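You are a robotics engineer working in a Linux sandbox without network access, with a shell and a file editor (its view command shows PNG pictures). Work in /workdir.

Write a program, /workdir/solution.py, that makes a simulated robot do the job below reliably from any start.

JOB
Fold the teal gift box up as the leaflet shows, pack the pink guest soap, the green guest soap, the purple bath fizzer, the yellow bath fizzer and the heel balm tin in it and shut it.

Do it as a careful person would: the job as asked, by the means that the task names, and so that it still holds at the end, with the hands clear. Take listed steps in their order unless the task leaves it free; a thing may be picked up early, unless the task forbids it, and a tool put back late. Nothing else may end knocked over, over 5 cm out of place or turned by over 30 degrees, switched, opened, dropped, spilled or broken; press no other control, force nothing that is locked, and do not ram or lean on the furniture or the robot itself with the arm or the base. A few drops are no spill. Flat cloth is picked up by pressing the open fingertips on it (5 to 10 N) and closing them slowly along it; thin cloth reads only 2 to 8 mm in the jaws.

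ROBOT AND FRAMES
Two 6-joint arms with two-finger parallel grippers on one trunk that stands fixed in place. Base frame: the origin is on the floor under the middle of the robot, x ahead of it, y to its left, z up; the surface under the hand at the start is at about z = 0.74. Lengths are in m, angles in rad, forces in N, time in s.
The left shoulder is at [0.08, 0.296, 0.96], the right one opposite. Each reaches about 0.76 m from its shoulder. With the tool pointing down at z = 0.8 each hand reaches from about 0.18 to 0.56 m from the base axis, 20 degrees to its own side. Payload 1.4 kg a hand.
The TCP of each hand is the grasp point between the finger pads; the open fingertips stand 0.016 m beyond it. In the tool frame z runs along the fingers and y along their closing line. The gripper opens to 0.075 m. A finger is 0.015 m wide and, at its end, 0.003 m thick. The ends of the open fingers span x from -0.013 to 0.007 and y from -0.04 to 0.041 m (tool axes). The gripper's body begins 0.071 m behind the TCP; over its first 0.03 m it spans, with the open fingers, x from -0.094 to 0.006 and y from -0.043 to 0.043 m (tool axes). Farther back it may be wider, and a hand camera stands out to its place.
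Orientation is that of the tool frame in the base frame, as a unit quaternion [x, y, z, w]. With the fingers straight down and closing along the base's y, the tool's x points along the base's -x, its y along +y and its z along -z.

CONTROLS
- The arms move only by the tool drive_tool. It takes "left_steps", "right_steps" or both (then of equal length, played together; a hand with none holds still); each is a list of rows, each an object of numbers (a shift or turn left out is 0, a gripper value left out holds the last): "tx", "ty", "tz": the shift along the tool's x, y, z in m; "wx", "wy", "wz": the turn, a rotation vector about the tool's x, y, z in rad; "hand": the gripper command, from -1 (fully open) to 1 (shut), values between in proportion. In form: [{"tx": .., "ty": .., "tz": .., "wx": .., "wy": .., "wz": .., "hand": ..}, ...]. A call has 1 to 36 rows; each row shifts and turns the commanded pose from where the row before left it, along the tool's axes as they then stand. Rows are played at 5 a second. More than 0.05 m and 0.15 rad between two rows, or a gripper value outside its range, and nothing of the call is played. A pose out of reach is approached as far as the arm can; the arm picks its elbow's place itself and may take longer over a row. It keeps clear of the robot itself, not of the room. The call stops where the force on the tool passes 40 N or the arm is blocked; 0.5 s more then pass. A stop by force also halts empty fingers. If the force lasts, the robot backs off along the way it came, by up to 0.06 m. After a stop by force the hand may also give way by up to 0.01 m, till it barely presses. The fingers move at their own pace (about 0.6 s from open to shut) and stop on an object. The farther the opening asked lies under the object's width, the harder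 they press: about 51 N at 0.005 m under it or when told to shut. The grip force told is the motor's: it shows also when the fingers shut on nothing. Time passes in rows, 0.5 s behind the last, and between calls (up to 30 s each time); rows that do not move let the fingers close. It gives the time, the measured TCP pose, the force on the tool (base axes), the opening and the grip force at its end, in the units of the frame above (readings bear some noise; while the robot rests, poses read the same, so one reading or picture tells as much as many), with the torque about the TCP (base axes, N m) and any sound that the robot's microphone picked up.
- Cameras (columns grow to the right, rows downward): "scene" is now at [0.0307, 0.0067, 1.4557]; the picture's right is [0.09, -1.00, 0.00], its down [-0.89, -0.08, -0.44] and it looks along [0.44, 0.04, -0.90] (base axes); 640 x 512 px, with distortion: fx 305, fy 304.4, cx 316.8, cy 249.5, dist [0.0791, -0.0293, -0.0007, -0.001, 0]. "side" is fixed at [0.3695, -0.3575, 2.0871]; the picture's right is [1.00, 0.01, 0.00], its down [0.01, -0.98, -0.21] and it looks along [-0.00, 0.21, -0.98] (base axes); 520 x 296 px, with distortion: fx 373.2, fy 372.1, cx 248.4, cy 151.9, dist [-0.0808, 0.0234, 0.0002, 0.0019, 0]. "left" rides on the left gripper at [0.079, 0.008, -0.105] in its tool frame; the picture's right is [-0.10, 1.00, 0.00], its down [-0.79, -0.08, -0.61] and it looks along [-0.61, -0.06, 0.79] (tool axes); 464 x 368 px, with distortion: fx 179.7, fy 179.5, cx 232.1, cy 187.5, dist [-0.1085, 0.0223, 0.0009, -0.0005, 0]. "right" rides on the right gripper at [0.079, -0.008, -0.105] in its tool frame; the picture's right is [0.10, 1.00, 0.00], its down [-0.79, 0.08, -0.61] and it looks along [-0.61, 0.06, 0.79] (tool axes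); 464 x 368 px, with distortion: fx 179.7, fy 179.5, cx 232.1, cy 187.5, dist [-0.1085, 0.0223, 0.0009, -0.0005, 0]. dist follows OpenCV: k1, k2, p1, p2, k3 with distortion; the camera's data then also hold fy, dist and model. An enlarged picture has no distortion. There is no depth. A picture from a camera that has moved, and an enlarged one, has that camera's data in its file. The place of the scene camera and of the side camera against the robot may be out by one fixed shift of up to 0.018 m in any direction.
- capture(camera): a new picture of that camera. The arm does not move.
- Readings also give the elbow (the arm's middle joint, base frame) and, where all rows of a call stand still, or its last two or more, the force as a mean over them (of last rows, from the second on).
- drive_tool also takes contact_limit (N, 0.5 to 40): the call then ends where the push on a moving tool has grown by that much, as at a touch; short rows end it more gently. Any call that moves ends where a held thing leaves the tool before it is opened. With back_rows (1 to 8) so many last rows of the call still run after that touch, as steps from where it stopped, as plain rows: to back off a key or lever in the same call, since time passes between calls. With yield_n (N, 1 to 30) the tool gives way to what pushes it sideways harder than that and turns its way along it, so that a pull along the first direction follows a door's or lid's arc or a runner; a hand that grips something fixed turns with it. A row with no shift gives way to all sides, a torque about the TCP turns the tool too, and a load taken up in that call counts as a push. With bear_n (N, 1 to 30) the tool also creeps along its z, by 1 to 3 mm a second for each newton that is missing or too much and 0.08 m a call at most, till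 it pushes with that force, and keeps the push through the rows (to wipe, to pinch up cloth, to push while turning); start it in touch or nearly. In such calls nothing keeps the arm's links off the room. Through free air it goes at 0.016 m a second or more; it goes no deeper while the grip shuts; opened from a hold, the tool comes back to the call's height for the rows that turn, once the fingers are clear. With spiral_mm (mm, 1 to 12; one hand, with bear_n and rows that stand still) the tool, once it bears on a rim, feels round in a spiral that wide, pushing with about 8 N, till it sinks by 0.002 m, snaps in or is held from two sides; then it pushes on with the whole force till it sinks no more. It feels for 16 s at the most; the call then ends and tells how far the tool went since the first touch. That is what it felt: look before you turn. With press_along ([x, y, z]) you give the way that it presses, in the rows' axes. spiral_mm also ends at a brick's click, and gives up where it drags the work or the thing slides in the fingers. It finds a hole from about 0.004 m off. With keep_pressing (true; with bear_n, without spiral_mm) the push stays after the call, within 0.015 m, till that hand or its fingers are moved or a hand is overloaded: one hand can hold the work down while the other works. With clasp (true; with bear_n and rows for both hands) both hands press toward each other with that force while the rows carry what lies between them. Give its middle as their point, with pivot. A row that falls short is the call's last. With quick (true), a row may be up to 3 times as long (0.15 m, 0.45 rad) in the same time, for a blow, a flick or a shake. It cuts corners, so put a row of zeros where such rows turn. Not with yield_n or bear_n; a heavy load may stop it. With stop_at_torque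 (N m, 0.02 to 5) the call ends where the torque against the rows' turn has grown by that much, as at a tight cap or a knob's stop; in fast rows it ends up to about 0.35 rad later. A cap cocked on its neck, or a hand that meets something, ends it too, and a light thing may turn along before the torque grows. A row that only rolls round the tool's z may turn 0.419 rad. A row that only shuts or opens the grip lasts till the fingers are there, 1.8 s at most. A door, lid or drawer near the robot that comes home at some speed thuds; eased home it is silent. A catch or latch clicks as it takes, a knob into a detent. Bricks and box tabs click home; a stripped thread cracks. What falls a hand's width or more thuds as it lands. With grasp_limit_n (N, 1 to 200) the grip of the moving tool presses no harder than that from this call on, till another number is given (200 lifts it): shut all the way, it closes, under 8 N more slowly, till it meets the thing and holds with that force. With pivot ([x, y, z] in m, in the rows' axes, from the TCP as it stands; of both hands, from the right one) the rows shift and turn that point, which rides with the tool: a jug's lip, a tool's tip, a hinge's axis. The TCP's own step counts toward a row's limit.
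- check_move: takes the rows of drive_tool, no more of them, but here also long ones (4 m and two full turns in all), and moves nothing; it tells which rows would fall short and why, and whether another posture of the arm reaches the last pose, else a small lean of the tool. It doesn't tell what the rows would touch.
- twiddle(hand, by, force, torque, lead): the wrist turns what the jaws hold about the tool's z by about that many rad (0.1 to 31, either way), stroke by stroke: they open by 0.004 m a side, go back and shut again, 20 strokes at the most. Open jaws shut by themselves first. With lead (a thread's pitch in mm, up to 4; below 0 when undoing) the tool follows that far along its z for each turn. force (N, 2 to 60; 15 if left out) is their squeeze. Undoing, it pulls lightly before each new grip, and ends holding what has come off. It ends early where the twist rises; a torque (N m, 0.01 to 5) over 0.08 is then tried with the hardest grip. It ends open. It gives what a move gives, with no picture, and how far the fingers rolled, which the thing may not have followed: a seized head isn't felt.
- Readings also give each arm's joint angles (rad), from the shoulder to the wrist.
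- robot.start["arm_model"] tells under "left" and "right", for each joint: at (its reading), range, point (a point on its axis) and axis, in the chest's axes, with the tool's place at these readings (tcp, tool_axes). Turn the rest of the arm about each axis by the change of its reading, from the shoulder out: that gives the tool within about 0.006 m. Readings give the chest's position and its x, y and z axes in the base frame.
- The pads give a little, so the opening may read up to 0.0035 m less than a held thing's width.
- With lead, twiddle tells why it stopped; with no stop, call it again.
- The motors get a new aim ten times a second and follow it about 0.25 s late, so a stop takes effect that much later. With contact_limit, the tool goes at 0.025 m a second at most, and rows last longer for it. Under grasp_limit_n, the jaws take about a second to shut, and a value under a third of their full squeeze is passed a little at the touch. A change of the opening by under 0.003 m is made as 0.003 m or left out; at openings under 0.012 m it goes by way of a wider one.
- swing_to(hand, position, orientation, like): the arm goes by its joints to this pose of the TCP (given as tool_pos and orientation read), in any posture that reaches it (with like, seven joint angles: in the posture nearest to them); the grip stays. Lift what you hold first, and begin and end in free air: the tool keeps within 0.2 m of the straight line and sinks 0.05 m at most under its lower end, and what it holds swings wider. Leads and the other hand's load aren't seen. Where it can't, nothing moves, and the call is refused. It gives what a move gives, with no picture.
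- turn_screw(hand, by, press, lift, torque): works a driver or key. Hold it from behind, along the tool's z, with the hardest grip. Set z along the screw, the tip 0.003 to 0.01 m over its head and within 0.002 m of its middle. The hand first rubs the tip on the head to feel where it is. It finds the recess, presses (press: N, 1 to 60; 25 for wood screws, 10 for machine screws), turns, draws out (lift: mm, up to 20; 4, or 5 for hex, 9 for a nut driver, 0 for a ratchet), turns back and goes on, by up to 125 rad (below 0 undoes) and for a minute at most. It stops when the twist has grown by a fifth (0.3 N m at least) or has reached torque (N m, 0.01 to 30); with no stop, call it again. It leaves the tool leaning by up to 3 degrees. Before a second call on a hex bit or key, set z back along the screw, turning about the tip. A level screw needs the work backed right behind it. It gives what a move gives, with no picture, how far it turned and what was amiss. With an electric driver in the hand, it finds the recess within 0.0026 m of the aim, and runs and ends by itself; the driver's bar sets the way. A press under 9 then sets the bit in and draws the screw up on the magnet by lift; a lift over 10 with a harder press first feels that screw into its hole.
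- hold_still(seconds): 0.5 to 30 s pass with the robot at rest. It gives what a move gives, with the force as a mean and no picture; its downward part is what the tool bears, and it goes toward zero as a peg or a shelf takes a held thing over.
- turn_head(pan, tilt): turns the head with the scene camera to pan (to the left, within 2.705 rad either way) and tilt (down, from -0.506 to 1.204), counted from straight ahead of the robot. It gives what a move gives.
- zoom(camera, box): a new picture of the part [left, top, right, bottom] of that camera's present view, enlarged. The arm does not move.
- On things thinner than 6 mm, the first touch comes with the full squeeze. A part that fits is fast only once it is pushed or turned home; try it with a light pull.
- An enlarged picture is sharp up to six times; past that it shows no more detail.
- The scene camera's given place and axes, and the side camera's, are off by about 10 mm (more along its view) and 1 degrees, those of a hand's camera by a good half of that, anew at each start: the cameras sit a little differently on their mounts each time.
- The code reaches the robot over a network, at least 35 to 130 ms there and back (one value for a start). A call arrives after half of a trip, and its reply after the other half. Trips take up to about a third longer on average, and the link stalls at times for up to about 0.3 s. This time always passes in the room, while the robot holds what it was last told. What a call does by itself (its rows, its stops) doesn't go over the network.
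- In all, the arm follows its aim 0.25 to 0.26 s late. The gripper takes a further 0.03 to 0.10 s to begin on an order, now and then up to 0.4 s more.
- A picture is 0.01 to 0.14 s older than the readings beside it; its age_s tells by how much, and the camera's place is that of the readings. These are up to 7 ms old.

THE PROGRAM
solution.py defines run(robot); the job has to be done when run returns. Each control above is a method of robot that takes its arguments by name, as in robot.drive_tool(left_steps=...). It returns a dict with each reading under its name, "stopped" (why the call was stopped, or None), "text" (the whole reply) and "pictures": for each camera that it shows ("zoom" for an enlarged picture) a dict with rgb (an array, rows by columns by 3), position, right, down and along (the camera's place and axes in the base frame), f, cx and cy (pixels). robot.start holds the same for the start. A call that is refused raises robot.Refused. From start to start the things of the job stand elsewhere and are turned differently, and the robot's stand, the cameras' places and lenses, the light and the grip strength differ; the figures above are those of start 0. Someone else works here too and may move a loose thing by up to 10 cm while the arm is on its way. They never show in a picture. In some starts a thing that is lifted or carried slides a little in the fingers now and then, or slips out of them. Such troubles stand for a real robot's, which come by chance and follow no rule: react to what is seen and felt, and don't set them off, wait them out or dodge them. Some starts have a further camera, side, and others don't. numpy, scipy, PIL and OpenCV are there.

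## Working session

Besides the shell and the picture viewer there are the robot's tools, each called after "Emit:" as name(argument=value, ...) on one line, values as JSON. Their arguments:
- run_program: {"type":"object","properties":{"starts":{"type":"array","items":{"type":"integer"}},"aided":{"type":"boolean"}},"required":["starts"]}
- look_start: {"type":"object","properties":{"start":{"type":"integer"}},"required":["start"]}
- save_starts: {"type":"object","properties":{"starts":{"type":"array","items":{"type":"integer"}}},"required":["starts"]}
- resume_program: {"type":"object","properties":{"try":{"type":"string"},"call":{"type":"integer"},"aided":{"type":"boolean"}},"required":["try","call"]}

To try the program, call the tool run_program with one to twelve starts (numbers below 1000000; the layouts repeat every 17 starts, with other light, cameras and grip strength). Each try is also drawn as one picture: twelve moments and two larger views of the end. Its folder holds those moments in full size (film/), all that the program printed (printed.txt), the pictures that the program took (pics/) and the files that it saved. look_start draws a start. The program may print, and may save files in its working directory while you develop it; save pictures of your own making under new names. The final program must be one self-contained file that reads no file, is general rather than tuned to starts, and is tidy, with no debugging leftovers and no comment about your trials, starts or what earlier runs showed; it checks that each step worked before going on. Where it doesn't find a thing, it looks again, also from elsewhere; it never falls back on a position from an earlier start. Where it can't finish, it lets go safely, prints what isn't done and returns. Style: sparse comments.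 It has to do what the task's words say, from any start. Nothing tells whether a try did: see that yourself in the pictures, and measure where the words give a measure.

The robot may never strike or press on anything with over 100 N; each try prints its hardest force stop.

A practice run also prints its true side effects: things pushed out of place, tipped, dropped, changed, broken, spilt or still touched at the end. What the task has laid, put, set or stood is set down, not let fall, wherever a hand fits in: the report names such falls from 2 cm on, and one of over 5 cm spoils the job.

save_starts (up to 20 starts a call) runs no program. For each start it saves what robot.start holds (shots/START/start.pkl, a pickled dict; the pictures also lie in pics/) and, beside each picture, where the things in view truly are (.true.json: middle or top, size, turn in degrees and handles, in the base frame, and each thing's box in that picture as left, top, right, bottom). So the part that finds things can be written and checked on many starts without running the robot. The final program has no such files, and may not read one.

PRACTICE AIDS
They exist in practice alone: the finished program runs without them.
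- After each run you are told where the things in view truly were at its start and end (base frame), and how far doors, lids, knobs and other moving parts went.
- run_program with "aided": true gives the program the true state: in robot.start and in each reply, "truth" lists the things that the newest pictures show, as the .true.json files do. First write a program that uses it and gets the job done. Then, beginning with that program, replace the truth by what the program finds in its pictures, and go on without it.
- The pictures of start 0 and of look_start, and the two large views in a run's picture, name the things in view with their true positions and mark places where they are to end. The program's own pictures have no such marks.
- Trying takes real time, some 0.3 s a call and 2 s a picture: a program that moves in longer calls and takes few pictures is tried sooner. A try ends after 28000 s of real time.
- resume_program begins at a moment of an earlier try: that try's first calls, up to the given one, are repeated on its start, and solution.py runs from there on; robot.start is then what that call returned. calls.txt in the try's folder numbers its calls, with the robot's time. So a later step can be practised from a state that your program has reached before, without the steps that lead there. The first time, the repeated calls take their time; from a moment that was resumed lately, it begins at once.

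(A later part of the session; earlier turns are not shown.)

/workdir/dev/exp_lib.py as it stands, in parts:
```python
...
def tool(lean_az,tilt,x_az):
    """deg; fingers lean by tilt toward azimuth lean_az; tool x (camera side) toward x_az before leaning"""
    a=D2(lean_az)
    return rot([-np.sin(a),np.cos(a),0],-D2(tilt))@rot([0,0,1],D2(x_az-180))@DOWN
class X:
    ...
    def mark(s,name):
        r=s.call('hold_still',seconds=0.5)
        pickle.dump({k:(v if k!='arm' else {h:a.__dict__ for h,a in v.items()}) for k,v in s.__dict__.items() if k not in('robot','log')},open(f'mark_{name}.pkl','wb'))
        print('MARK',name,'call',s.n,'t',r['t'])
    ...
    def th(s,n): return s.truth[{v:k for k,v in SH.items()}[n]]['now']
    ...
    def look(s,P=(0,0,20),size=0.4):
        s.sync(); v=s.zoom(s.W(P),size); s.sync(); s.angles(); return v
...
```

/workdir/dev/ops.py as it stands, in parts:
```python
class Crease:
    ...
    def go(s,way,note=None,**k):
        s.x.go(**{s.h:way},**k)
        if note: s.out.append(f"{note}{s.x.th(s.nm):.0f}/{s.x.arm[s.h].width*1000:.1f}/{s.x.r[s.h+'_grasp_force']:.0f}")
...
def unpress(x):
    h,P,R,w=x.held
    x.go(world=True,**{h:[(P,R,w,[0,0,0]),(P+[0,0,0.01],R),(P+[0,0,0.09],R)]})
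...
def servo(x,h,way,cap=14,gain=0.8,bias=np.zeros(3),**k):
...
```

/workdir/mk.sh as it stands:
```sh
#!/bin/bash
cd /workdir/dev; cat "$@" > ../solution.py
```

```bash
cd /workdir; cat dev/exp_lib.py dev/e.py; cat ex.sh dry.py
```

```text
import re, json, pickle, os, glob, time
np.set_printoptions(suppress=True,linewidth=200,precision=2)
D2=np.radians
SH={'front wall':'front','right side':'sideN','left side':'sideF','right front ear':'earFN','left front ear':'earFF','right back ear':'earBN','left back ear':'earBF','wall top':'top','inner wall':'inner','back wall':'back','lid':'lid','lid flap':'flap','right lid wing':'wingN','left lid wing':'wingF'}
def tool(lean_az,tilt,x_az):
    """deg; fingers lean by tilt toward azimuth lean_az; tool x (camera side) toward x_az before leaning"""
    a=D2(lean_az)
    return rot([-np.sin(a),np.cos(a),0],-D2(tilt))@rot([0,0,1],D2(x_az-180))@DOWN
class X:
    def __init__(s, robot):
        s.robot=robot; s.r=robot.start; s.log=[]; s.n=0; s.truth={}
        s.arm={h:Arm(h,robot.start) for h in HANDS}
        s.goal={h:(a.tip,a.pose[1]) for h,a in s.arm.items()}
        s.scene_fix=np.zeros(6); s.side=robot.start['pictures'].get('side')
        s.note(s.r,'start',{}); s.sync()
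    def note(s,r,name,kw):
        for t in r.get('truth') or []: s.truth[t['name'].replace('teal gift box','').strip()]=t
        s.log.append(dict(name=name,kw=kw,r=r,n=s.n,pose={h:a.pose for h,a in s.arm.items()},aim={h:a.aim for h,a in s.arm.items()}))
    def call(s,name,**kw):
        r=getattr(s.robot,name)(**kw); s.n+=1
        if 'left_tool_pos' in r:
            s.r=r
            for a in s.arm.values(): a.update(r)
        s.note(r,name,kw)
        return r
    def mark(s,name):
        r=s.call('hold_still',seconds=0.5)
        pickle.dump({k:(v if k!='arm' else {h:a.__dict__ for h,a in v.items()}) for k,v in s.__dict__.items() if k not in('robot','log')},open(f'mark_{name}.pkl','wb'))
        print('MARK',name,'call',s.n,'t',r['t'])
    def extra(s,r):
        skip=('t:','left_','right_','chest','head pan','left joints allow','right joints allow')
        return ' | '.join(l for l in r['text'].split('\n') if not l.startswith(skip))
    def W(s,P): return s.bp+s.bR@np.array(P)/1000
    def B(s,p): return s.bR.T@(p-s.bp)*1000
    def show(s,h,tag=''):
        a=s.arm[h]
        I=lambda v:','.join(f'{e:.0f}' for e in v+0.0)
        print(f"#{s.n} {tag} {h[0]} {I(s.B(a.tip))} e={I(s.bR.T@(a.tip-s.goal[h][0])*1000)} F={I(s.bR.T@a.force)} w={a.width*1000:.1f}/{s.r[h+"_grasp_force"]:.0f}",s.ang(),s.extra(s.r)[:170])
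    def rows(s,h,way,v,w):
        a=s.arm[h]; p,R=s.goal[h]; out=[]; q=a.q; bad={}
        f=a.__dict__.get('push',np.zeros(3)); off=a.__dict__.get('off',0)
        for P,Q,*g in way:
            G=a.__dict__.get('grip',75); a.grip=g[0] if g and g[0] is not None else G
            rv=rotvec(R.T@Q); F=s.bR@g[1] if len(g)>1 else np.zeros(3); O=g[2]/1000 if len(g)>2 else 0
            n=max(1,int(np.ceil(max(np.linalg.norm(P-p)/v,np.linalg.norm(rv)/w,np.linalg.norm(F-f)/3)-1e-6)))
            for k in range(1,n+1):
                Rk=R@turn(rv*k/n); pk=p+(P-p)*k/n
                aim,q,miss=a.aim_for(pk-Rk@TIP,Rk,q,f+(F-f)*k/n,TIP+[0,off+(O-off)*k/n,0])
                if miss>bad.get('miss',(1e-3,))[0]: bad['miss']=(round(float(miss),4),np.round(s.B(pk)),q)
                hl=a.hull(a.inverse(*aim,q)[0]); o=s.arm['left' if h=='right' else 'right']
                gp=gap_to_trunk(hl),gap_between(hl,o.hull(o.inverse(*o.aim,o.q)[0]))
                if min(gp)<bad.get('gap',(0.002,))[0]: bad['gap']=(round(float(min(gp)),3),'trunk' if gp[0]<gp[1] else 'arm',np.round(s.B(pk)))
                out.append((aim,g[0] if g and (not s.smooth or g[0] is None) else G+(g[0]-G)*k/n if g else None))
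            p,R,f,off=P,Q,F,O; a.push=F; a.off=O
        s.goal[h]=(p,R)
        for k,b in bad.items(): print('  !!',s.n,k,h,*b)
        return out
    def go(s,v=30,w=0.12,tag=None,opts={},world=False,**ways):
        if not world: ways={h:[(s.W(P),s.bR@Q,*g) for P,Q,*g in way] for h,way in ways.items()}
        else: ways={h:[(np.array(P,float),Q,*g) for P,Q,*g in way] for h,way in ways.items()}
        aims={h:s.rows(h,way,v/1000,w) for h,way in ways.items()}
        n=max(map(len,aims.values())); k=0
        for h in aims: aims[h]+=aims[h][-1:]*(n-len(aims[h]))
        while k<n:
            rows={h:[] for h in aims}; idx=[]
            while k<n and len(idx)<36:
                d={h:np.r_[s.arm[h].aim[1].T@(aims[h][k][0][0]-s.arm[h].aim[0]),rotvec(s.arm[h].aim[1].T@aims[h][k][0][1])] for h in aims}
                part=min(1,1/max(1e-9,*(max(np.linalg.norm(e[:3])/0.048,np.linalg.norm(e[3:])/0.148) for e in d.values())))
                for h,e in d.items():
                    a=s.arm[h]; e=e*part; row=dict(zip(('tx','ty','tz','wx','wy','wz'),map(float,e)))
                    if aims[h][k][1] is not None: row['hand']=float(np.clip(1-2*aims[h][k][1]/75,-1,1))
                    rows[h].append(row); a.aim=a.aim[0]+a.aim[1]@e[:3],a.aim[1]@turn(e[3:])
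                k+=part==1; idx.append(k)
            r=s.call('drive_tool',**{h+'_steps':rows[h] for h in rows},**opts)
            if r['stopped']:
                for h in HANDS:
                    if h not in aims: aims[h]=[(s.arm[h].aim,None)]*n
                    s.arm[h].aim=s.arm[h].read
                if 'left the tool' in r['stopped']:
                    k=idx[int(re.search(r'in row (\d+)',r['text'])[1])-1]; print('  (left tool)',k,n); continue
            if r['stopped'] or 'hand out of reach' in r['text']:
                for h in rows:
                    s.show(h,tag); a=s.arm[h]; a.aim=a.read; a.push=np.zeros(3); s.goal[h]=(a.tip,a.pose[1])
                if s.strict: raise SystemExit
                return r
        for h in aims:
            if tag is not None or s.extra(r): s.show(h,tag)
        return r
    strict=True; smooth=False
    def sync(s):
        b=s.truth['']; s.bp=np.array([*b['centre'][:2],TABLE]); s.bR=rot([0,0,1],D2(b['yaw']-180))
    def th(s,n): return s.truth[{v:k for k,v in SH.items()}[n]]['now']
    def zoom(s,P,size=0.3,cam='scene'):
        v=View(s.cam if cam=='scene' else s.side)
        if cam=='scene': v.shift(s.scene_fix)
        u,w=v.project(P)[0][0]; half=size/2*v.f/((P-v.p)@v.R[:,2])
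        H,W=v.rgb.shape[:2]; hv=half*H/W
        u=np.clip(u,half,W-half); w=np.clip(w,hv,H-hv)
        r=s.call('zoom',camera=cam,box=[int(u-half),int(w-hv),int(u+half),int(w+hv)])
        v=View(r['pictures']['zoom'])
        if cam=='scene': v.shift(s.scene_fix)
        s.log[-1]['fix']=v.moved
        return v
    def hand(s,h):
        v=View(s.call('capture',camera=h)['pictures'][h]); s.arm[h].place_camera(v); s.log[-1]['fix']=v.moved; return v
    def head(s,pan,tilt):
        s.call('turn_head',pan=pan,tilt=tilt)
        s.cam=s.call('capture',camera='scene')['pictures']['scene']
    def angles(s): print('      ',s.ang())
    def ang(s):
        r=s.log[-1]['r']
        T={t['name'].replace('teal gift box','').strip():t for t in r.get('truth') or []}
        b=T.get('')
        return (f"[{b['centre'][0]*1000:.0f} {b['centre'][1]*1000:.0f} {b['yaw']%360-180:.0f} t{b['tilt']}] " if b else '')+s.changed(T)
    def changed(s,T):
        old=s.__dict__.setdefault('told',{}); new={SH[k]:t['now'] for k,t in sorted(T.items()) if 'now' in t and abs(t['now']-old.get(SH[k],0))>1.5}
        old.update(new); return ' '.join(f'{k}={v:.0f}' for k,v in new.items())
    def look(s,P=(0,0,20),size=0.4):
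        s.sync(); v=s.zoom(s.W(P),size); s.sync(); s.angles(); return v
    def calibrate(x):
        x.go(world=True,left=[([0.3,0.35,0.95],DOWN)],right=[([0.3,-0.58,0.93],tool(0,0,135))],tag=None)
        x.head(-0.3,1.05)
        P,N=outline(); P=P@x.bR.T+x.bp+[0,0,0.003]; N=N@x.bR.T
        x.scene_fix=flatfit(x.zoom(x.W([0,-60,0]),0.7),P,N,(40,25,12,6,3,3))[0]
        poses=dict(right=[([0,-100,120],tool(0,0,200),75),([-60,-200,70],tool(0,25,250),0),([80,-200,70],tool(0,0,110),0),([90,-20,70],tool(90,20,200),0),([-80,0,60],tool(0,30,270),0),([0,90,70],tool(90,30,270),0),([40,0,70],tool(180,10,150),0)],
                   left=[([0,100,100],tool(-45,10,135),75),([-80,90,70],tool(0,25,90),0),([60,90,70],tool(-90,30,180),0),([0,0,70],tool(-60,35,200),0),([-30,20,70],tool(-50,30,60),0),([0,170,70],tool(0,0,200),0)])
        for h in ('right','left'):
            a=x.arm[h]
            for k,ps in enumerate(poses[h]):
                x.go(**{h:[ps,ps]},tag=None)
                if k==0:
                    v=View(x.call('zoom',camera=h,box=[140,115,324,235])['pictures']['zoom'])
                    t=fingertips(v); a.learn_seat(v,t); print(t.ravel(),a.error[-6:])
                v=x.hand(h); pre=v.moved.copy()
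                y,cov,n,res=flatfit(v,P,N)
                a.learn(a.camera_basis(v),y,cov+np.diag([0.0007**2]*3+[0.003**2]*3))
                print(h,n,round(res,2),(y-pre)[:3]*1000,np.degrees(y-pre)[3:])
            if h=='right': x.go(right=[([-30,-250,150],tool(0,0,180))],tag=None)
        x.mark('cal')
def run(robot):
    if RESUME:
        x=X.__new__(X); x.__dict__.update(pickle.load(open('/workdir/runs/'+RESUME,'rb'))); x.robot=robot; x.log=[]
        for h in HANDS:
            a=Arm.__new__(Arm); a.__dict__.update(x.arm[h]); x.arm[h]=a
    else: x=X(robot)
    try: main(x)
    except SystemExit: print('ABORT')
    finally: pickle.dump(x.log,open('log.pkl','wb'))
RESUME='068_start0/mark_half.pkl'
DRY=dict(inner=21,top=0,front=32)
def main(x):
    T=lambda l:rot([1,0,0],-D2(l))@tool(0,28,180); R=T(0); x.strict=False
    x.go(left=[([-10,70,17],T(-4),0,[0,0,-3])]*3+[([-10,Y,17],T(l),0) for Y,l in((72,1),(74,5),(76,8),(77,7),(78,3),(78,0),(78,0))],v=3,opts=dict(grasp_limit_n=200),tag='squeeze')
    for l in(-5,4,-6,0): x.go(left=[([-10,78,16],T(l),0,[0,0,-3])]*3,tag=f'rock{l}'); print(x.th('front'),x.th('top'),x.th('inner'))
    x.mark('home')
    x.go(left=[([-10,78,16],R,13)]*4,tag='ease')
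    x.go(left=[([-10,78,16],R,30)]*5,tag='open')
#!/bin/bash
/workdir/mk.sh base.py arm.py view.py tmpfit.py exp_lib.py ops.py e.py
import runpy,pickle,numpy as np,sys,os
os.chdir('/tmp')
G=runpy.run_path('/workdir/solution.py'); G=G['run'].__globals__
X=G['X']
def call(s,name,**kw):
    s.n+=1
    for a in s.arm.values():
        a.read=a.aim; a.width=0.003; a.q=a.inverse(*a.aim,a.q)[0]
    r=dict(text='',stopped=None,t=0); s.log.append(dict(r=r)); return r
X.call=call
for m in('zoom','hand','look','mark','show','angles','head'): setattr(X,m,lambda *a,**k:None)
X.th=lambda s,n:G.get('DRY',{}).get(n,50)
X.sync=lambda s:None
class R: Refused=KeyError; start=pickle.load(open('/workdir/shots/0/start.pkl','rb'))
G['run'](R)
```

```bash
cd /workdir; cat dev/ops.py
```

```text
class Crease:
    def __init__(s,x,nm,org,az,L,xaz,h='right',most=52,back=-10):
        s.x,s.nm,s.az,s.L,s.xaz,s.h,s.most,s.back=x,nm,az,L,xaz,h,most,back
        s.o=np.array([*org,1.5]); s.e=np.array([np.cos(D2(az)),np.sin(D2(az)),0]); s.out=[]
    def dir(s,t): return s.e*np.cos(D2(t))+np.array([0,0,np.sin(D2(t))])
    def at(s,phi,w,grip,N,a,up=0,mid=0,F=0):
        R=tool(s.az,phi,s.xaz); d=w*s.dir(phi)
        return (s.o-a*s.e+[0,0,2.5+2.5*np.sin(D2(max(phi,0)))]+d/2-up*R[:,2],R,grip,[0,0,-N]-F*s.e,-np.sign(R[:,1]@d)*w/2*(1-mid))
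    def face(s,t,r,grip,N=0):
        return (s.o+r*s.dir(t),tool(s.az,t-90,s.xaz),grip,[0,0,-N])
    def go(s,way,note=None,**k):
        s.x.go(**{s.h:way},**k)
        if note: s.out.append(f"{note}{s.x.th(s.nm):.0f}/{s.x.arm[s.h].width*1000:.1f}/{s.x.r[s.h+'_grasp_force']:.0f}")
    def lift(s,N=20,a=1,lim=18,extra=0):
        x=s.x; x.sync(); w=s.L+a+5; W=w+extra; at=s.at; top=s.most
        s.go([at(-4,W,W,0,a-extra/2,80),at(-4,W,W,0,a-extra/2,30),at(-4,w,w,0,a,12)],w=0.145,opts=dict(grasp_limit_n=200))
        s.go([at(-4,w,w,0,a)]+[at(-4,w,w,N,a,mid=0.7)]*2,v=5)
        s.go([at(-4,w-7,0,N,a-2,mid=0.7)]*4+[at(-3,w-8,0,N,a-3,mid=0.3,F=4)]*1,opts=dict(grasp_limit_n=lim),note='|')
        s.go([at(p,w-9,0,N,-3,F=4) for p in [*np.linspace(0,18,7),*np.linspace(23,top,6)]+[top]*6],note='>')
        s.go([at(top-22,w-9,None,N,-3),at(top-27,w-9,w,N/2,-3),at(top-30,w-9,w,0,-3,5),at(0,w,w,0,0,15)],w=0.145,note='=')
    def wedge(s,N=18,a=6,lim=10):
        x=s.x; x.sync(); t0=x.th(s.nm); w=s.L*np.cos(D2(t0))+a+8; at=s.at
        if s.nm=='front': s.most=min(55,88-t0)
        s.go([at(-3,w,w,0,a,12),at(-3,w,w,0,a,4),at(-3,w,w,3,a),at(-3,w,w,4,a)],v=10)
        s.go([at(-3,w-14,0,4,-1)]*8,opts=dict(grasp_limit_n=lim),note='|')
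        u=min(x.arm[s.h].width*1000,w); u=u if u>10 else w-16
        s.go([at(-3,u,0,N*0.6,-2)]+[at(p,u,0,N,0) for p in [*np.linspace(5,s.most,9)]+[s.most]*8],note='>')
        s.go([at(s.most-20,u,None,N,0),at(s.most-25,u,w,N/2,0),at(s.most-30,u,w,0,0,5),at(0,u,w,0,0,15)],w=0.145)
    def over(s,gap=12,hold=0,deep=15,tt=135):
        x=s.x; x.sync(); t0=x.th(s.nm); R=tool(s.az,s.back,s.xaz); r=s.L-deep
        d=D2(t0-s.back); w=deep*np.cos(d)+3
        P=s.o+r*s.dir(t0)+(w/2-1.5)*s.dir(s.back)
        s.go([(P-R[:,2]*20,R,w+16),(P,R,w+16),(P,R,w+16)],v=10)
        s.go([(P,R,0)]+[s.face(90+s.back,r,0)]*5,v=6,opts=dict(grasp_limit_n=22),note='|f')
        s.go([s.face(t,r,0,np.interp(t,[90,125],[1,9])) for t in np.linspace(90,tt,7)]+[s.face(tt,r,0,9)],w=0.145,note='>')
        R=tool(s.az,tt-90,s.xaz); low=s.dir(tt+90)
        def pry(t,N): return (s.o+r*s.dir(t)+deep*np.sin(D2(t-tt))/2*low,R,0,[0,0,-N])
        s.go([pry(t,N) for t,N in np.linspace([tt+4,12],[163,21],4)]+[pry(163,21)]*2,note='v')
        if hold: x.call('hold_still',seconds=hold)
        s.go([pry(150,8),pry(tt,3)]+[s.face(t,r,0) for t in np.linspace(127,98,5)]+[s.face(98,r,30)]*3+[s.face(98,r+40,30)],w=0.145,note='=')
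    def fold(s,hold=4,gap=12,tt=135,**k):
        s.x.look(s.o,0.3)
        for _ in range(3):
            s.lift(**k)
            if s.x.th(s.nm)>8: break
        for _ in range(3):
            s.wedge()
            if s.x.th(s.nm)-s.back>47: break
        s.over(gap,hold,tt=tt)
        print(s.x.n,s.nm,*s.out)
def ear(x,sx,sy,top=150,hold=5,N=9):
    x.look([sx*90,sy*80,20],0.3)
    spin=sx*sy; r=42 if sx>0 else 32; L=rot([0,sx,0],D2(4))
    def at(e,grip,z=35,N=0,te=None):
        c,s=np.cos(D2(e)),np.sin(D2(e))
        return ([sx*91.5,sy*78.4,1.5]+L@[-sx*r*s,sy*r*c,z],L@tool(0,0,180-spin*90+spin*(e if te is None else te))@rot([0,1,0],D2(-np.interp(z,[40,85],[22,8])*(sx>0))),grip,[0,0,-N])
    x.go(right=[(x.B(x.goal['right'][0])*[1,1,0]+[0,0,85],tool(0,0,180),30),at(0,30,85,te=12)],w=0.145)
    x.go(right=[at(0,30,te=12)]+[at(6,0,te=12)]*4+[at(12,0)]*2,opts=dict(grasp_limit_n=45))
    x.go(right=[at(e,0,35,np.interp(e,[12,30],[2,N])) for e in np.linspace(18,top,18)],w=0.145,tag='ear')
    if hold: x.call('hold_still',seconds=hold)
    x.go(right=[at(e,0,35,np.interp(e,[85,130],[0,N])) for e in np.linspace(top,88,9)]+[at(88,30)]*3+[at(88,30,85)],w=0.145)
def shift(x,P,R,to,yaw,N=8):
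    x.go(right=[(np.add(P,[0,0,75]),R,60),(np.add(P,[0,0,8]),R,60)])
    x.go(right=[(P,R,60),(P,R,60,[0,0,-N])],v=5)
    x.bp=np.array([*to,TABLE]); x.bR=rot([0,0,1],D2(yaw))
    x.go(right=[(P,R,60,[0,0,-N])]*2+[(P,R,60,[0,0,-N*k]) for k in(0.75,0.5,0.25,0)],v=8,w=0.04)
    x.go(right=[(np.add(P,[0,0,75]),R,60)],tag='shifted'); x.sync()

def press(x,h,P,R,N=12,w=60):
    P=np.array([*P,4.0])
    x.go(**{h:[(P+[0,0,80],R,w),(P+[0,0,10],R,w)]},w=0.145)
    x.go(**{h:[(P,R,w),(P,R,w,[0,0,-N])]},v=5)
    x.held=(h,x.W(P),x.bR@R,w)
def unpress(x):
    h,P,R,w=x.held
    x.go(world=True,**{h:[(P,R,w,[0,0,0]),(P+[0,0,0.01],R),(P+[0,0,0.09],R)]})
def yz(t): return np.array([0,np.cos(D2(t)),np.sin(D2(t))])
def front_over(x):
    c=Crease(x,'inner',(-10,137),90,50.7,180,back=-3); c.o[2]=4; x.look(c.o,0.3); r=28
    t0=x.th('inner')+x.th('top'); R=tool(90,-3,180); w=24*np.cos(D2(t0))+3
    P=c.o+[0,2,-2]+(r-6)*c.dir(t0)+(w/2+1)*c.dir(0)
    c.go([(P+[0,0,70],R,w+20),(P+[0,0,12],R,w+20),(P,R,w+20),(P,R,w+20)],v=20,w=0.145)
    c.go([(P,R,0)]+[c.face(87,r-6,0,2)]*7,v=6,opts=dict(grasp_limit_n=20),tag='pinch')
    c.go([c.face(t,r-4,0,6) for t in [*np.linspace(90,138,8)]+[138]*18],w=0.145,tag='over')
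    o=c.o.copy()
    def up(f,t,g,N,rr=r-4):
        c.o=o+54*(yz(f)-yz(0)); return c.face(t,rr,g,N)
    c.go([up(f,138,0,2) for f in [*np.linspace(0,32,6)]+[32]*15],tag='up')
    c.go([up(f,t,0,1) for f,t in np.linspace([32,138],[16,95],7)]+[up(16,95,30,0)]*3+[up(16,95,30,0,80)],tag='rel')
def servo(x,h,way,cap=14,gain=0.8,bias=np.zeros(3),**k):
    a=x.arm[h]
    for P,R,g,F,off in way:
        T=F+bias; T*=min(1,cap/max(np.linalg.norm(T),1e-9)); bias=T-F
        x.go(**{h:[(P,R,g,T,off)]},**k)
        pt=TIP+[0,off/1000,0]; p,Q=a.pose; e=x.W(P)+x.bR@R@[0,off/1000,0]-p-Q@pt
        at,S,O,A=a.forward(a.q); J=np.cross(A,at+S@pt-O).T
        bias=bias+gain*x.bR.T@np.linalg.solve(J*(1/a.STIFFNESS+a.FLEX)@J.T,e)
        print(x.n,'A',x.B(p+Q@pt).round(),'e',(x.bR.T@e*-1000).round(),'F',T.round(1),x.ang())
    return bias
def roll_over(x,X0=-10,pitch=25,r=35,first=True):
    T=lambda lean:rot([1,0,0],-D2(lean))@tool(0,np.interp(lean,[30,55],[pitch,8]),180)
    def Af(f,t,i,lean,w,F=(0,0),n=2.5,r=r,g=None):
        P=np.array([X0,81.6,1.5])+50.8*yz(f)+7*yz(f+t)+r*yz(f+t+i)+n*yz(f+t+i-90)
        return (P+w/2*yz(-lean),T(lean),w if g is None else g,np.array([0,*F],float),-w/2)
    def pin(f,sg,g,F=0,r=26): return (np.array([X0,81.6,1.5])+57.8*yz(f)+r*yz(sg),T(90-sg),g,F*yz(f+90))
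    def low(Y,z): return (np.array([X0,Y,z])+14*yz(130),T(50),28)
    def deep(f,sg,g,F=0,r=-1): return (np.array([X0,81.6,1.5])+50.8*yz(f)+r*yz(sg),rot([1,0,0],D2(sg-90))@tool(0,np.interp(sg,[45,60,105],[12,20,38]),180),g,F*yz(f-90))
    if first:
        x.look([0,100,20],0.35)
        press(x,'right',(0,-45),tool(90,25,180),24,0); x.sync()
        x.go(left=[low(205,70),low(200,12),low(178,7),low(168,10)]+[pin(0,40,0)]*6,w=0.145,opts=dict(grasp_limit_n=35),tag='pinch')
        x.go(left=[pin(f,sg,0,F) for f,sg,F in((5,42,3),(15,48,4),(55,66,4),(55,66,4),(55,66,4),(28,50,0))],v=8,tag='up')
        x.go(left=[pin(26,48,20)]*3+[deep(25,48,20,r=15),deep(25,48,20),deep(25,48,20)]+[deep(25,48,0)]*6,v=10,tag='deep')
        x.go(left=[deep(f,sg,0,F) for f,sg,F in((20,70,4),(14,92,6),(8,112,8),(8,112,8))],v=5,tag='top')
        x.call('hold_still',seconds=3)
        x.go(left=[deep(f,sg,0,F) for f,sg,F in((30,114,2),(60,116,-1),(60,116,-1))],v=8,tag='front')
        x.call('hold_still',seconds=3)
        x.go(left=[deep(42,100,0)]+[deep(42,100,30)]*3+[deep(42,100,30,r=75)],tag='rel')
        x.mark('topped')
    f0=x.th('front')
    def Bf(f,r,lean,w,F=(0,0),n=1.5,g=None): return (np.array([X0,81.6,1.5])+r*yz(f)+n*yz(f-90)-w/2*yz(-lean),T(lean),w if g is None else g,np.array([0,*F],float),0)
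    x.go(left=[Bf(70,125,25,75),Bf(f0+10,85,45,75),Bf(f0,62,52,75,n=10),Bf(f0,40,52,75,n=10)],w=0.145,opts=dict(grasp_limit_n=200),tag='under')
    x.smooth=True
    way=[Bf(55,40,50,75,(-2,1)),Bf(72,40,48,75,(-4,1)),Bf(85,39,45,75,(-5,0)),Bf(90,38,43,52,(-5,0)),Bf(90,38,34,44,(-4,-2)),Bf(90,37,20,42,(-3,-5)),Bf(90,35,10,40,(-2,-7),2.5),Bf(90,30,4,36,(0,-8),3),Bf(90,24,3,28,(0,-8),3)]
    b=servo(x,'left',way,v=6,w=0.08,cap=15)
    x.smooth=False
    x.call('zoom',camera='left',box=[110,90,354,284]); x.mark('half')
    x.go(left=[Af(90,88,70,4,22,(0,-7),1.5,g=0,r=31)]+[Af(90,90,90,0,10,(0,-6),1.5,g=0,r=30)]*6,v=3,opts=dict(grasp_limit_n=20),tag='squeeze')
    x.call('zoom',camera='left',box=[110,90,354,284]); x.mark('sq')
    x.go(left=[Af(90,90,90,0,24,n=8,r=30)]*4,tag='open')
def carry(x,to,yaw,sx=1,h='right',Y=-30):
    x.look([sx*90,0,20],0.3); c=Crease(x,'sideF',(sx*91.5,Y),90-90*sx,51.4,270)
    c.go([c.face(85,90,30),c.face(85,25,30)]+[c.face(85,25,0)]*6,w=0.145,opts=dict(grasp_limit_n=20))
    x.bp=np.array([*to,TABLE]); x.bR=rot([0,0,1],D2(yaw))
    c.go([c.face(85,25,0)]*2+[c.face(85,25,30)]*3+[c.face(85,90,30)],v=12,w=0.06,tag='carried')
```

View /workdir/start0/pics/000_scene.png

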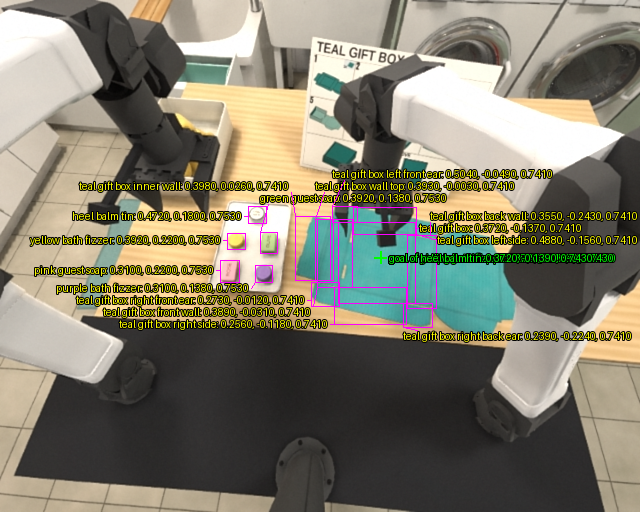

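```bash
cd /workdir; ls runs/071_start0 runs/071_start0/film runs/071_start0/pics | head -60; cat runs/071_start0/printed.txt | tail -40; cat dev/tmpfit.py; cat dev/reach.py; cat ov.py
```

```text
runs/071_start0:
calls.txt
film
film.png
log.pkl
mark_home.pkl
printed.txt
solution.py

runs/071_start0/film:
00_299s.png
01_299s.png
02_299s.png
03_299s.png
04_299s.png
05_299s.png
06_313s.png
07_313s.png
08_313s.png
09_313s.png
10_313s.png
11_313s.png
#130 squeeze l -12,78,18 e=-2,-0,1 F=-4,3,1 w=8.5/51 [385 -201 -7 t0] inner=107 earFN=90 top=73 
#131 rock-5 l -14,76,19 e=-4,-2,3 F=-3,5,5 w=9.0/51 [385 -201 -7 t0]  
90.5 74.0 106.3
#132 rock4 l -11,77,19 e=-1,-1,3 F=1,-6,5 w=9.2/51 [385 -201 -7 t0]  
89.8 72.3 107.9
#133 rock-6 l -13,76,21 e=-3,-2,5 F=-3,6,3 w=9.2/51 [385 -202 -7 t1] inner=105 top=76 
90.5 75.7 104.6
#134 rock0 l -11,77,19 e=-1,-1,3 F=2,-2,5 w=8.5/51 [385 -202 -7 t0] inner=107 earBF=81 top=73 
89.9 73.4 106.9
MARK home call 135 t 309.7
#136 ease l -12,78,17 e=-2,-0,1 F=-1,1,-0 w=12.4/0 [385 -202 -7 t0] inner=105 sideN=88 
#137 open l -10,77,18 e=-0,-1,2 F=-1,1,-0 w=30.6/0 [385 -202 -7 t0]  
from scipy.optimize import least_squares
HALF=np.array([(0,190.1),(31,190.1),(33,193.1),(66,193.1),(68,190.1),(86,190.1),(89,139.4),(93.8,138.9),(130.8,138.9),(141,119),(141,80),(142.9,80),(142.9,-80),(141,-80),(141,-119),(130.8,-138.8),(93.8,-138.8),(88,-139.8),(104,-147.5),(117,-163),(130.2,-188),(130.2,-265),(88,-281),(88,-288),(82.4,-288),(70.7,-331),(0,-331)])/1000
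def outline(step=0.004):
    P,N=[],[]
    for a,b in zip(HALF[:-1],HALF[1:]):
        L=np.linalg.norm(b-a)
        if L<0.01: continue
        for t in np.linspace(0.003/L,1-0.003/L,int((L-0.004)/step)+1):
            for s in(1,-1):
                p=a+(b-a)*t; d=(b-a)/L
                P.append([s*p[0],p[1],0]); N.append([-s*d[1],d[0],0])
    return np.array(P),np.array(N)
def flatfit(v,P,N,ranges=(25,18,12,8,5,3,3)):
    im=v.rgb; T=im[...,2]-im[...,0]; Tn=T/(im[...,2]+im[...,0]+10); x=v.moved.copy(); x0=x.copy()
    for rg in ranges:
        v.shift(x); uv,ok=v.project(P); tg=np.cross(N,[0,0,1])
        t=v.project(P+1e-4*tg)[0]-uv; n=np.c_[t[:,1],-t[:,0]]; n/=np.linalg.norm(n,axis=1)[:,None]+1e-12
        n*=np.sign(((v.project(P+1e-3*N)[0]-uv)*n).sum(1))[:,None]
        s=np.arange(-rg-3,rg+3.01,0.5); U=uv[:,None]+s[None,:,None]*n[:,None]
        pr=sample(T,U); pn=sample(Tn,U)
        g=(pr[:,4:-8]-pr[:,8:-4]); good=(pn[:,:-12]>0.12)&(pn[:,12:]<-0.08)
        gg=g*good; k=np.clip(gg.argmax(1),1,g.shape[1]-2); i=np.arange(len(k)); ok&=gg[i,k]>15
        a,b,d=g[i,k-1],g[i,k],g[i,k+1]
        obs=uv+(s[k+6]+0.5*np.clip(0.5*(a-d)/np.minimum(a-2*b+d,-1e-6),-1,1))[:,None]*n
        def f(x):
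            v.shift(x); return np.r_[((v.project(P[ok])[0]-obs[ok])*n[ok]).sum(1),(x-x0)[:3]/0.01*rg/6,(x-x0)[3:]/0.1*rg/6]
        r=least_squares(f,x,loss='cauchy',f_scale=max(0.4,rg/6),x_scale=0.01); x=r.x
    v.shift(x)
    return x,np.linalg.inv(r.jac.T@r.jac)*0.7**2,ok.sum(),np.median(abs(r.fun))
import pickle
exec(open('/workdir/dev/base.py').read()+open('/workdir/dev/arm.py').read())
D2=np.radians
np.set_printoptions(suppress=True,linewidth=200,precision=3)
def tool(lean_az,tilt,x_az):
    a=D2(lean_az)
    return rot([-np.sin(a),np.cos(a),0],-D2(tilt))@rot([0,0,1],D2(x_az-180))@DOWN
st=pickle.load(open('/workdir/shots/0/start.pkl','rb'))
arm={h:Arm(h,st) for h in HANDS}
def ok(h,P,R):
    a=arm[h]; q0=a.q.copy(); q0[0]=np.arctan2(*(np.array(P)-a.shoulder)[[1,0]])*(1 if h=='right' else -1); q0[5]=0; q0[1]=0.8; q0[2]=1.2;q0[3]=1
    q,m=a.inverse(P-R@TIP,R,q0)
    return '.' if m>1e-3 else 'T' if gap_to_trunk(a.hull(q))<0.003 else '#'
if __name__=='__main__':
    a=arm['right']; print(a.lo,a.hi); print(a.points); print(a.axes)
    xs=np.arange(0.2,0.72,0.02)
    for z in (0.003,0.06,0.11):
      for xaz in (270,180):
        print('z',z,'xaz',xaz,' x=.20 .. .70 (y=-0.2), marks at .3 .4 .5 .6')
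        for t in (-70,-60,-50,-40,-25,0,25,40,50,60):
            s=''.join(ok('right',np.array([x,-0.2,TABLE+z]),tool(0,t,xaz)) for x in xs)
            s2=''.join(ok('right',np.array([x,-0.1,TABLE+z]),tool(90,t,xaz)) for x in xs)
            s3=''.join(ok('right',np.array([x,-0.45,TABLE+z]),tool(90,t,xaz)) for x in xs)
            f=lambda s:' '.join(s[i:i+5] for i in range(0,25,5))
            print(f'{t:4d} radial',f(s),' lateral y=-.1',f(s2),' y=-.45',f(s3))
        if z>0.01: break
# ov.py RUN call... : overlay the true box on logged pictures
import pickle,sys,glob
exec(''.join(open('/workdir/dev/'+f).read() for f in('base.py','arm.py','view.py','box.py')))
np.set_printoptions(suppress=True,linewidth=200,precision=2)
TN={'front wall':'front','right side':'near side','left side':'far side','right front ear':'near front ear','left front ear':'far front ear','right back ear':'near back ear','left back ear':'far back ear','wall top':'top','inner wall':'inner','back wall':'back','lid':'lid','lid flap':'flap','right lid wing':'near wing','left lid wing':'far wing'}
def draw(v,bp,bR,ang,sc=1.4,pts=()):
    im=cv2.resize(v.rgb.astype(np.uint8),None,fx=sc,fy=sc)
    for n,(R,t) in fold(ang).items():
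        P=np.array([[*p,0] for p in PANELS[n][3]]); P=np.concatenate([np.linspace(a,b,12) for a,b in zip(P,np.roll(P,-1,0))])
        uv,ok=v.project(bp+(P@R.T+t)@bR.T/1000)
        for i in range(len(P)-1):
            if ok[i] and ok[i+1]: cv2.line(im,tuple(((uv[i]+.5)*sc-.5).round().astype(int)),tuple(((uv[i+1]+.5)*sc-.5).round().astype(int)),(255,0,0),1)
    for p in pts: cv2.circle(im,tuple((v.project(p)[0][0]*sc).astype(int)),3,(255,255,0))
    return imls: cannot access 'runs/071_start0/pics': No such file or directory
```

View /workdir/runs/071_start0/film.png

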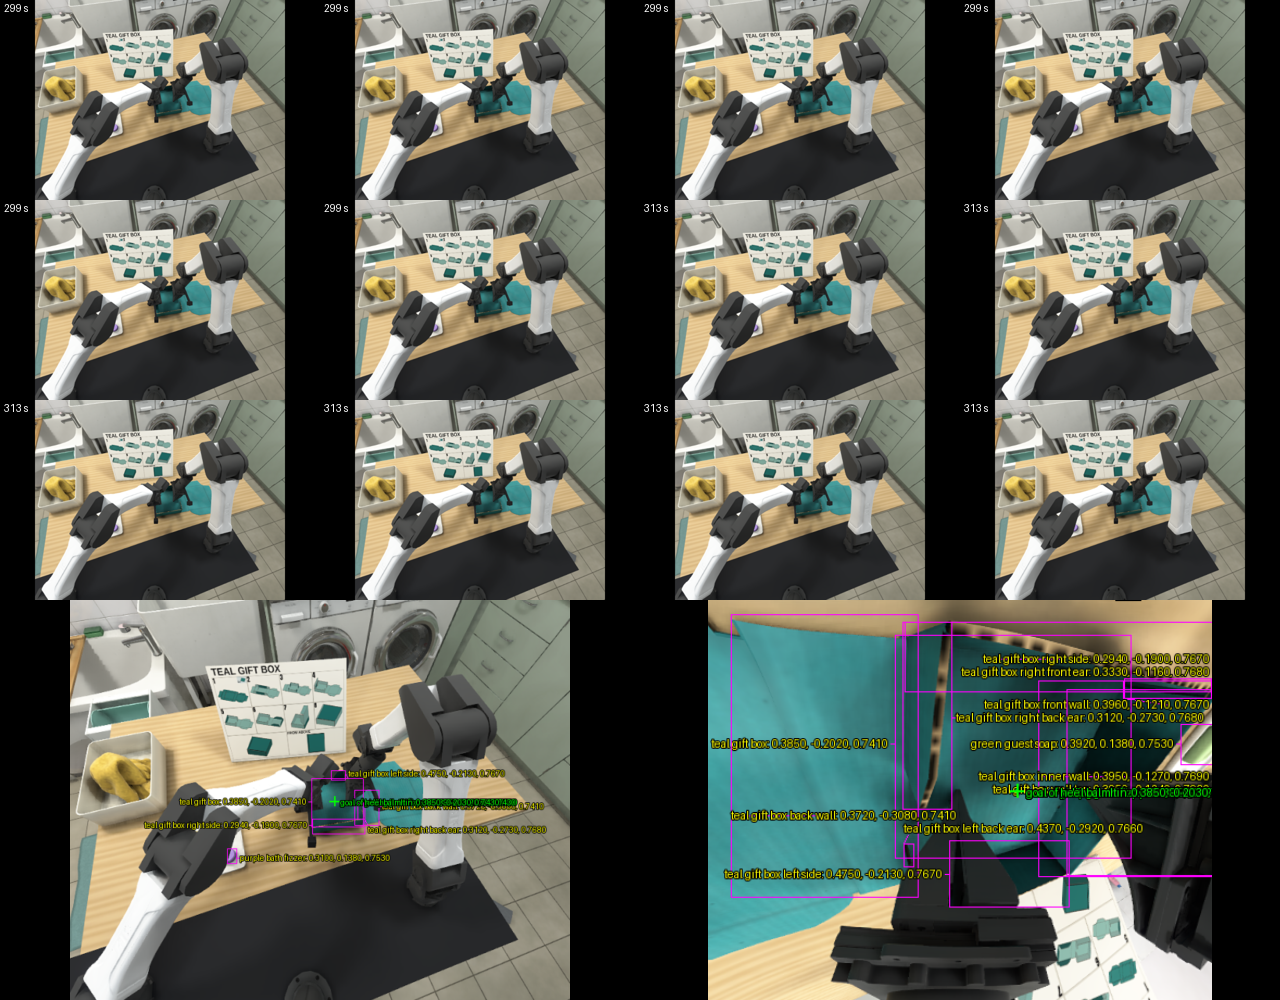

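```bash
cd /workdir; python -c "
import pickle,json
L=pickle.load(open('runs/071_start0/log.pkl','rb'))
for t in L[-1]['r']['truth']: print(json.dumps(t)[:330])
"
```

```text
{"name": "teal gift box", "centre": [0.385, -0.202, 0.741], "size": [0.183, 0.163, 0.003], "yaw": 173.0, "tilt": 0, "foot_top_z": [0.74, 0.743]}
{"name": "pink guest soap", "centre": [0.31, 0.22, 0.753], "size": [0.036, 0.054, 0.019], "yaw": -87.0, "tilt": 0, "foot_top_z": [0.744, 0.763]}
{"name": "teal gift box inside", "top": [0.385, -0.203, 0.743], "size": [0.156, 0.126], "yaw": 173.0}
{"name": "green guest soap", "centre": [0.392, 0.138, 0.753], "size": [0.036, 0.054, 0.019], "yaw": -87.0, "tilt": 0, "foot_top_z": [0.744, 0.763]}
{"name": "purple bath fizzer", "centre": [0.31, 0.138, 0.753], "size": [0.04, 0.04, 0.019], "yaw": -90.0, "tilt": 0, "foot_top_z": [0.744, 0.763]}
{"name": "yellow bath fizzer", "centre": [0.392, 0.22, 0.753], "size": [0.04, 0.04, 0.019], "yaw": -90.0, "tilt": 0, "foot_top_z": [0.744, 0.763]}
{"name": "heel balm tin", "centre": [0.472, 0.18, 0.753], "size": [0.042, 0.042, 0.018], "yaw": -90.0, "tilt": 0, "foot_top_z": [0.744, 0.762]}
{"name": "teal gift box inner wall", "centre": [0.395, -0.127, 0.769], "handles": [[0.395, -0.128, 0.752]], "moves": "turns", "axis": [0.99, -0.13, 0.0], "pivot": [0.395, -0.127, 0.794], "now": 104.6, "shut_open": [90.0, 0.0]}
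{"name": "teal gift box front wall", "centre": [0.396, -0.121, 0.767], "moves": "turns", "axis": [0.99, -0.13, 0.0], "pivot": [0.396, -0.121, 0.742], "now": 89.7, "shut_open": [90.0, 0.0]}
{"name": "teal gift box wall top", "centre": [0.395, -0.124, 0.793], "moves": "turns", "axis": [0.99, -0.13, 0.0], "pivot": [0.396, -0.12, 0.793], "now": 74.4, "shut_open": [90.0, 0.0]}
{"name": "teal gift box right front ear", "centre": [0.333, -0.116, 0.768], "handles": [[0.356, -0.119, 0.764]], "moves": "turns", "axis": [0.03, 0.0, -1.0], "pivot": [0.304, -0.112, 0.768], "now": 89.6, "shut_open": [90.0, 0.0]}
{"name": "teal gift box back wall", "centre": [0.372, -0.308, 0.741], "moves": "turns", "axis": [-0.99, 0.13, 0.0], "pivot": [0.375, -0.283, 0.741], "now": 0.0, "shut_open": [90.0, 0.0]}
{"name": "teal gift box right back ear", "centre": [0.312, -0.273, 0.768], "handles": [[0.334, -0.277, 0.764]], "moves": "turns", "axis": [-0.03, 0.0, 1.0], "pivot": [0.284, -0.267, 0.768], "now": 86.2, "shut_open": [90.0, 0.0]}
{"name": "teal gift box left back ear", "centre": [0.437, -0.292, 0.766], "handles": [[0.415, -0.292, 0.755]], "moves": "turns", "axis": [0.03, 0.0, -1.0], "pivot": [0.465, -0.291, 0.768], "now": 80.8, "shut_open": [90.0, 0.0]}
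{"name": "teal gift box right side", "centre": [0.294, -0.19, 0.767], "moves": "turns", "axis": [0.13, 0.99, 0.0], "pivot": [0.295, -0.19, 0.741], "now": 88.5, "shut_open": [90.0, 0.0]}
{"name": "teal gift box left side", "centre": [0.475, -0.213, 0.767], "moves": "turns", "axis": [-0.13, -0.99, 0.0], "pivot": [0.476, -0.213, 0.741], "now": 91.6, "shut_open": [90.0, 0.0]}
```

```bash
cd /workdir; python - <<'E'
import json,glob
seen=set()
for f in glob.glob('shots/*/pics/*.true.json')[:40]:
    J=json.load(open(f)); J=J if isinstance(J,list) else J.get('things',J)
    for t in J:
        if 'lid' in t['name'] and t['name'] not in seen: seen.add(t['name']); print(json.dumps(t)[:400])
E
cat > dev/e.py <<'E'
RESUME='071_start0/mark_home.pkl'
DRY=dict()
def main(x):
    R=tool(0,28,180); x.strict=True
    x.go(left=[([-10,78,16],R,30)]*4+[([-10,78,90],R,30),([-60,400,150],tool(0,0,150),30)],tag='open')
    unpress(x); x.look([0,60,20],0.3)
    R=tool(0,0,255)
    x.go(right=[([0,76,90],R,0),([0,76,62],R,0),([0,76,62],R,0)],w=0.145)
    servo(x,'right',[([0,76,59],R,0,np.zeros(3),0)]*2+[([0,76,55],R,0,np.array([0,0,-N]),0) for N in(6,15,22,28,33)],cap=35,v=4)
    print(x.th('front'),x.th('top'),x.th('inner'))
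    x.go(right=[([0,76,56],R,0),([0,76,90],R,0)],tag='off')
    print(x.th('front'),x.th('top'),x.th('inner'))
    x.mark('seated')
E
./ex.sh; python dry.py | grep '!!'
```

```text
(no output)
```

Emit:
resume_program(try="071_start0", call=135, aided=true)

```text
start 0: the program ran to its end; ended at 332 s after 13 calls; force stops 0; side effects: none; picture: runs/072_start0/film.png
truly, at the start (base frame, m): teal gift box middle [0.372, -0.137, 0.741], turned 171.0 degrees; pink guest soap middle [0.31, 0.22, 0.753], turned -87.0 degrees; teal gift box inside top [0.372, -0.139, 0.743], turned 171.0 degrees; green guest soap middle [0.392, 0.138, 0.753], turned -87.0 degrees; purple bath fizzer middle [0.31, 0.138, 0.753], turned -90.0 degrees; yellow bath fizzer middle [0.392, 0.22, 0.753], turned -90.0 degrees; heel balm tin middle [0.472, 0.18, 0.753], turned -90.0 degrees; teal gift box front wall middle [0.389, -0.031, 0.741], turned to -0.0 degrees (shut 90.0, open 0.0); teal gift box right side middle [0.256, -0.118, 0.741], turned to 0.0 degrees (shut 90.0, open 0.0); teal gift box right front ear middle [0.273, -0.012, 0.741], turned to -0.0 degrees (shut 90.0, open 0.0); teal gift box wall top middle [0.393, -0.003, 0.741], turned to -0.0 degrees (shut 90.0, open 0.0); teal gift box inner wall middle [0.398, 0.026, 0.741], turned to -0.0 degrees (shut 90.0, open 0.0); teal gift box back wall middle [0.355, -0.243, 0.741], turned to -0.0 degrees (shut 90.0, open 0.0); teal gift box right back ear middle [0.239, -0.224, 0.741], turned to 0.0 degrees (shut 90.0, open 0.0); teal gift box left side middle [0.488, -0.156, 0.741], turned to 0.0 degrees (shut 90.0, open 0.0); teal gift box left front ear middle [0.504, -0.049, 0.741], turned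 to -0.0 degrees (shut 90.0, open 0.0)
truly, at the end (base frame, m): teal gift box middle [0.385, -0.202, 0.742], turned 173.0 degrees; pink guest soap middle [0.31, 0.22, 0.753], turned -87.0 degrees; teal gift box inside top [0.385, -0.203, 0.743], turned 173.0 degrees; green guest soap middle [0.392, 0.138, 0.753], turned -87.0 degrees; purple bath fizzer middle [0.31, 0.138, 0.753], turned -90.0 degrees; yellow bath fizzer middle [0.392, 0.22, 0.753], turned -90.0 degrees; heel balm tin middle [0.472, 0.18, 0.753], turned -90.0 degrees; teal gift box wall top middle [0.395, -0.124, 0.792], turned to 90.9 degrees (shut 90.0, open 0.0); teal gift box inner wall middle [0.395, -0.128, 0.767], turned to 88.3 degrees (shut 90.0, open 0.0); teal gift box front wall middle [0.396, -0.12, 0.767], turned to 89.5 degrees (shut 90.0, open 0.0); teal gift box right front ear middle [0.333, -0.116, 0.767], turned to 89.6 degrees (shut 90.0, open 0.0); teal gift box left side middle [0.475, -0.213, 0.767], turned to 91.4 degrees (shut 90.0, open 0.0); teal gift box right side middle [0.294, -0.19, 0.767], turned to 89.4 degrees (shut 90.0, open 0.0); soap tray middle [0.39, 0.18, 0.745], turned -90.0 degrees; teal gift box right back ear middle [0.312, -0.273, 0.767], turned to 86.2 degrees (shut 90.0, open 0.0); teal gift box left back ear middle [0.437, -0.291, 0.766], turned to 81.3 degrees (shut 90.0, open 0.0)
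truly, parts that move: teal gift box front wall turns from 90 (shut) to 0 (open) degrees: -0 at the start, -0 to 90.5 on the way, 89.5 at the end; teal gift box right side turns from 90 (shut) to 0 (open) degrees: 0 at the start, 0 to 90.2 on the way, 89.4 at the end; teal gift box right front ear turns from 90 (shut) to 0 (open) degrees: -0 at the start, -0 to 90.5 on the way, 89.6 at the end; teal gift box wall top turns from 90 (shut) to 0 (open) degrees: -0 at the start, -0 to 97.4 on the way, 90.9 at the end; teal gift box inner wall turns from 90 (shut) to 0 (open) degrees: -0 at the start, -0 to 107.9 on the way, 88.3 at the end; teal gift box back wall turns from 90 (shut) to 0 (open) degrees: -0 at the start, -0 to 0.5 on the way, 0 at the end; teal gift box right back ear turns from 90 (shut) to 0 (open) degrees: 0 at the start, 0 to 86.3 on the way, 86.2 at the end; teal gift box left side turns from 90 (shut) to 0 (open) degrees: 0 at the start, 0 to 91.6 on the way, 91.4 at the end
#136 open l -62,402,146 e=-2,2,-4 F=2,-0,-1 w=30.6/0 [385 -202 -7 t0] inner=104 sideN=88 
       [385 -202 -7 t0] top=75
140 A [-0. 75. 61.] e [-0. -1.  2.] F [0. 0. 0.] [385 -202 -7 t0] 
141 A [ 0. 76. 60.] e [ 0. -0.  1.] F [ 0.1  0.1 -0.6] [385 -202 -7 t0] 
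#142 None r 0,75,57 e=0,-1,2 F=-1,-0,9 w=0.0/0 [385 -202 -7 t0] inner=98 top=81 heard: click, click
142 A [ 0. 75. 57.] e [ 0. -1.  2.] F [ 0.1  0.2 -7. ] [385 -202 -7 t0] 
143 A [ 0. 77. 57.] e [0. 1. 2.] F [  0.2   0.3 -16.6] [385 -202 -7 t0] inner=95 top=84
144 A [ 2. 76. 56.] e [ 2. -0.  1.] F [  0.3   0.2 -24.1] [385 -202 -7 t0] inner=89 top=90
145 A [-1. 75. 54.] e [-1. -1. -1.] F [  0.2   0.3 -30.5] [385 -202 -7 t0] 
146 A [-1. 75. 52.] e [-1. -1. -3.] F [  0.2   0.3 -35. ] [385 -202 -7 t0] 
90.4 90.9 88.3
#147 off r 0,73,86 e=0,-3,-4 F=3,3,-1 w=0.0/0 [385 -202 -7 t0]  
89.5 90.9 88.3
MARK seated call 148 t 332.2
```

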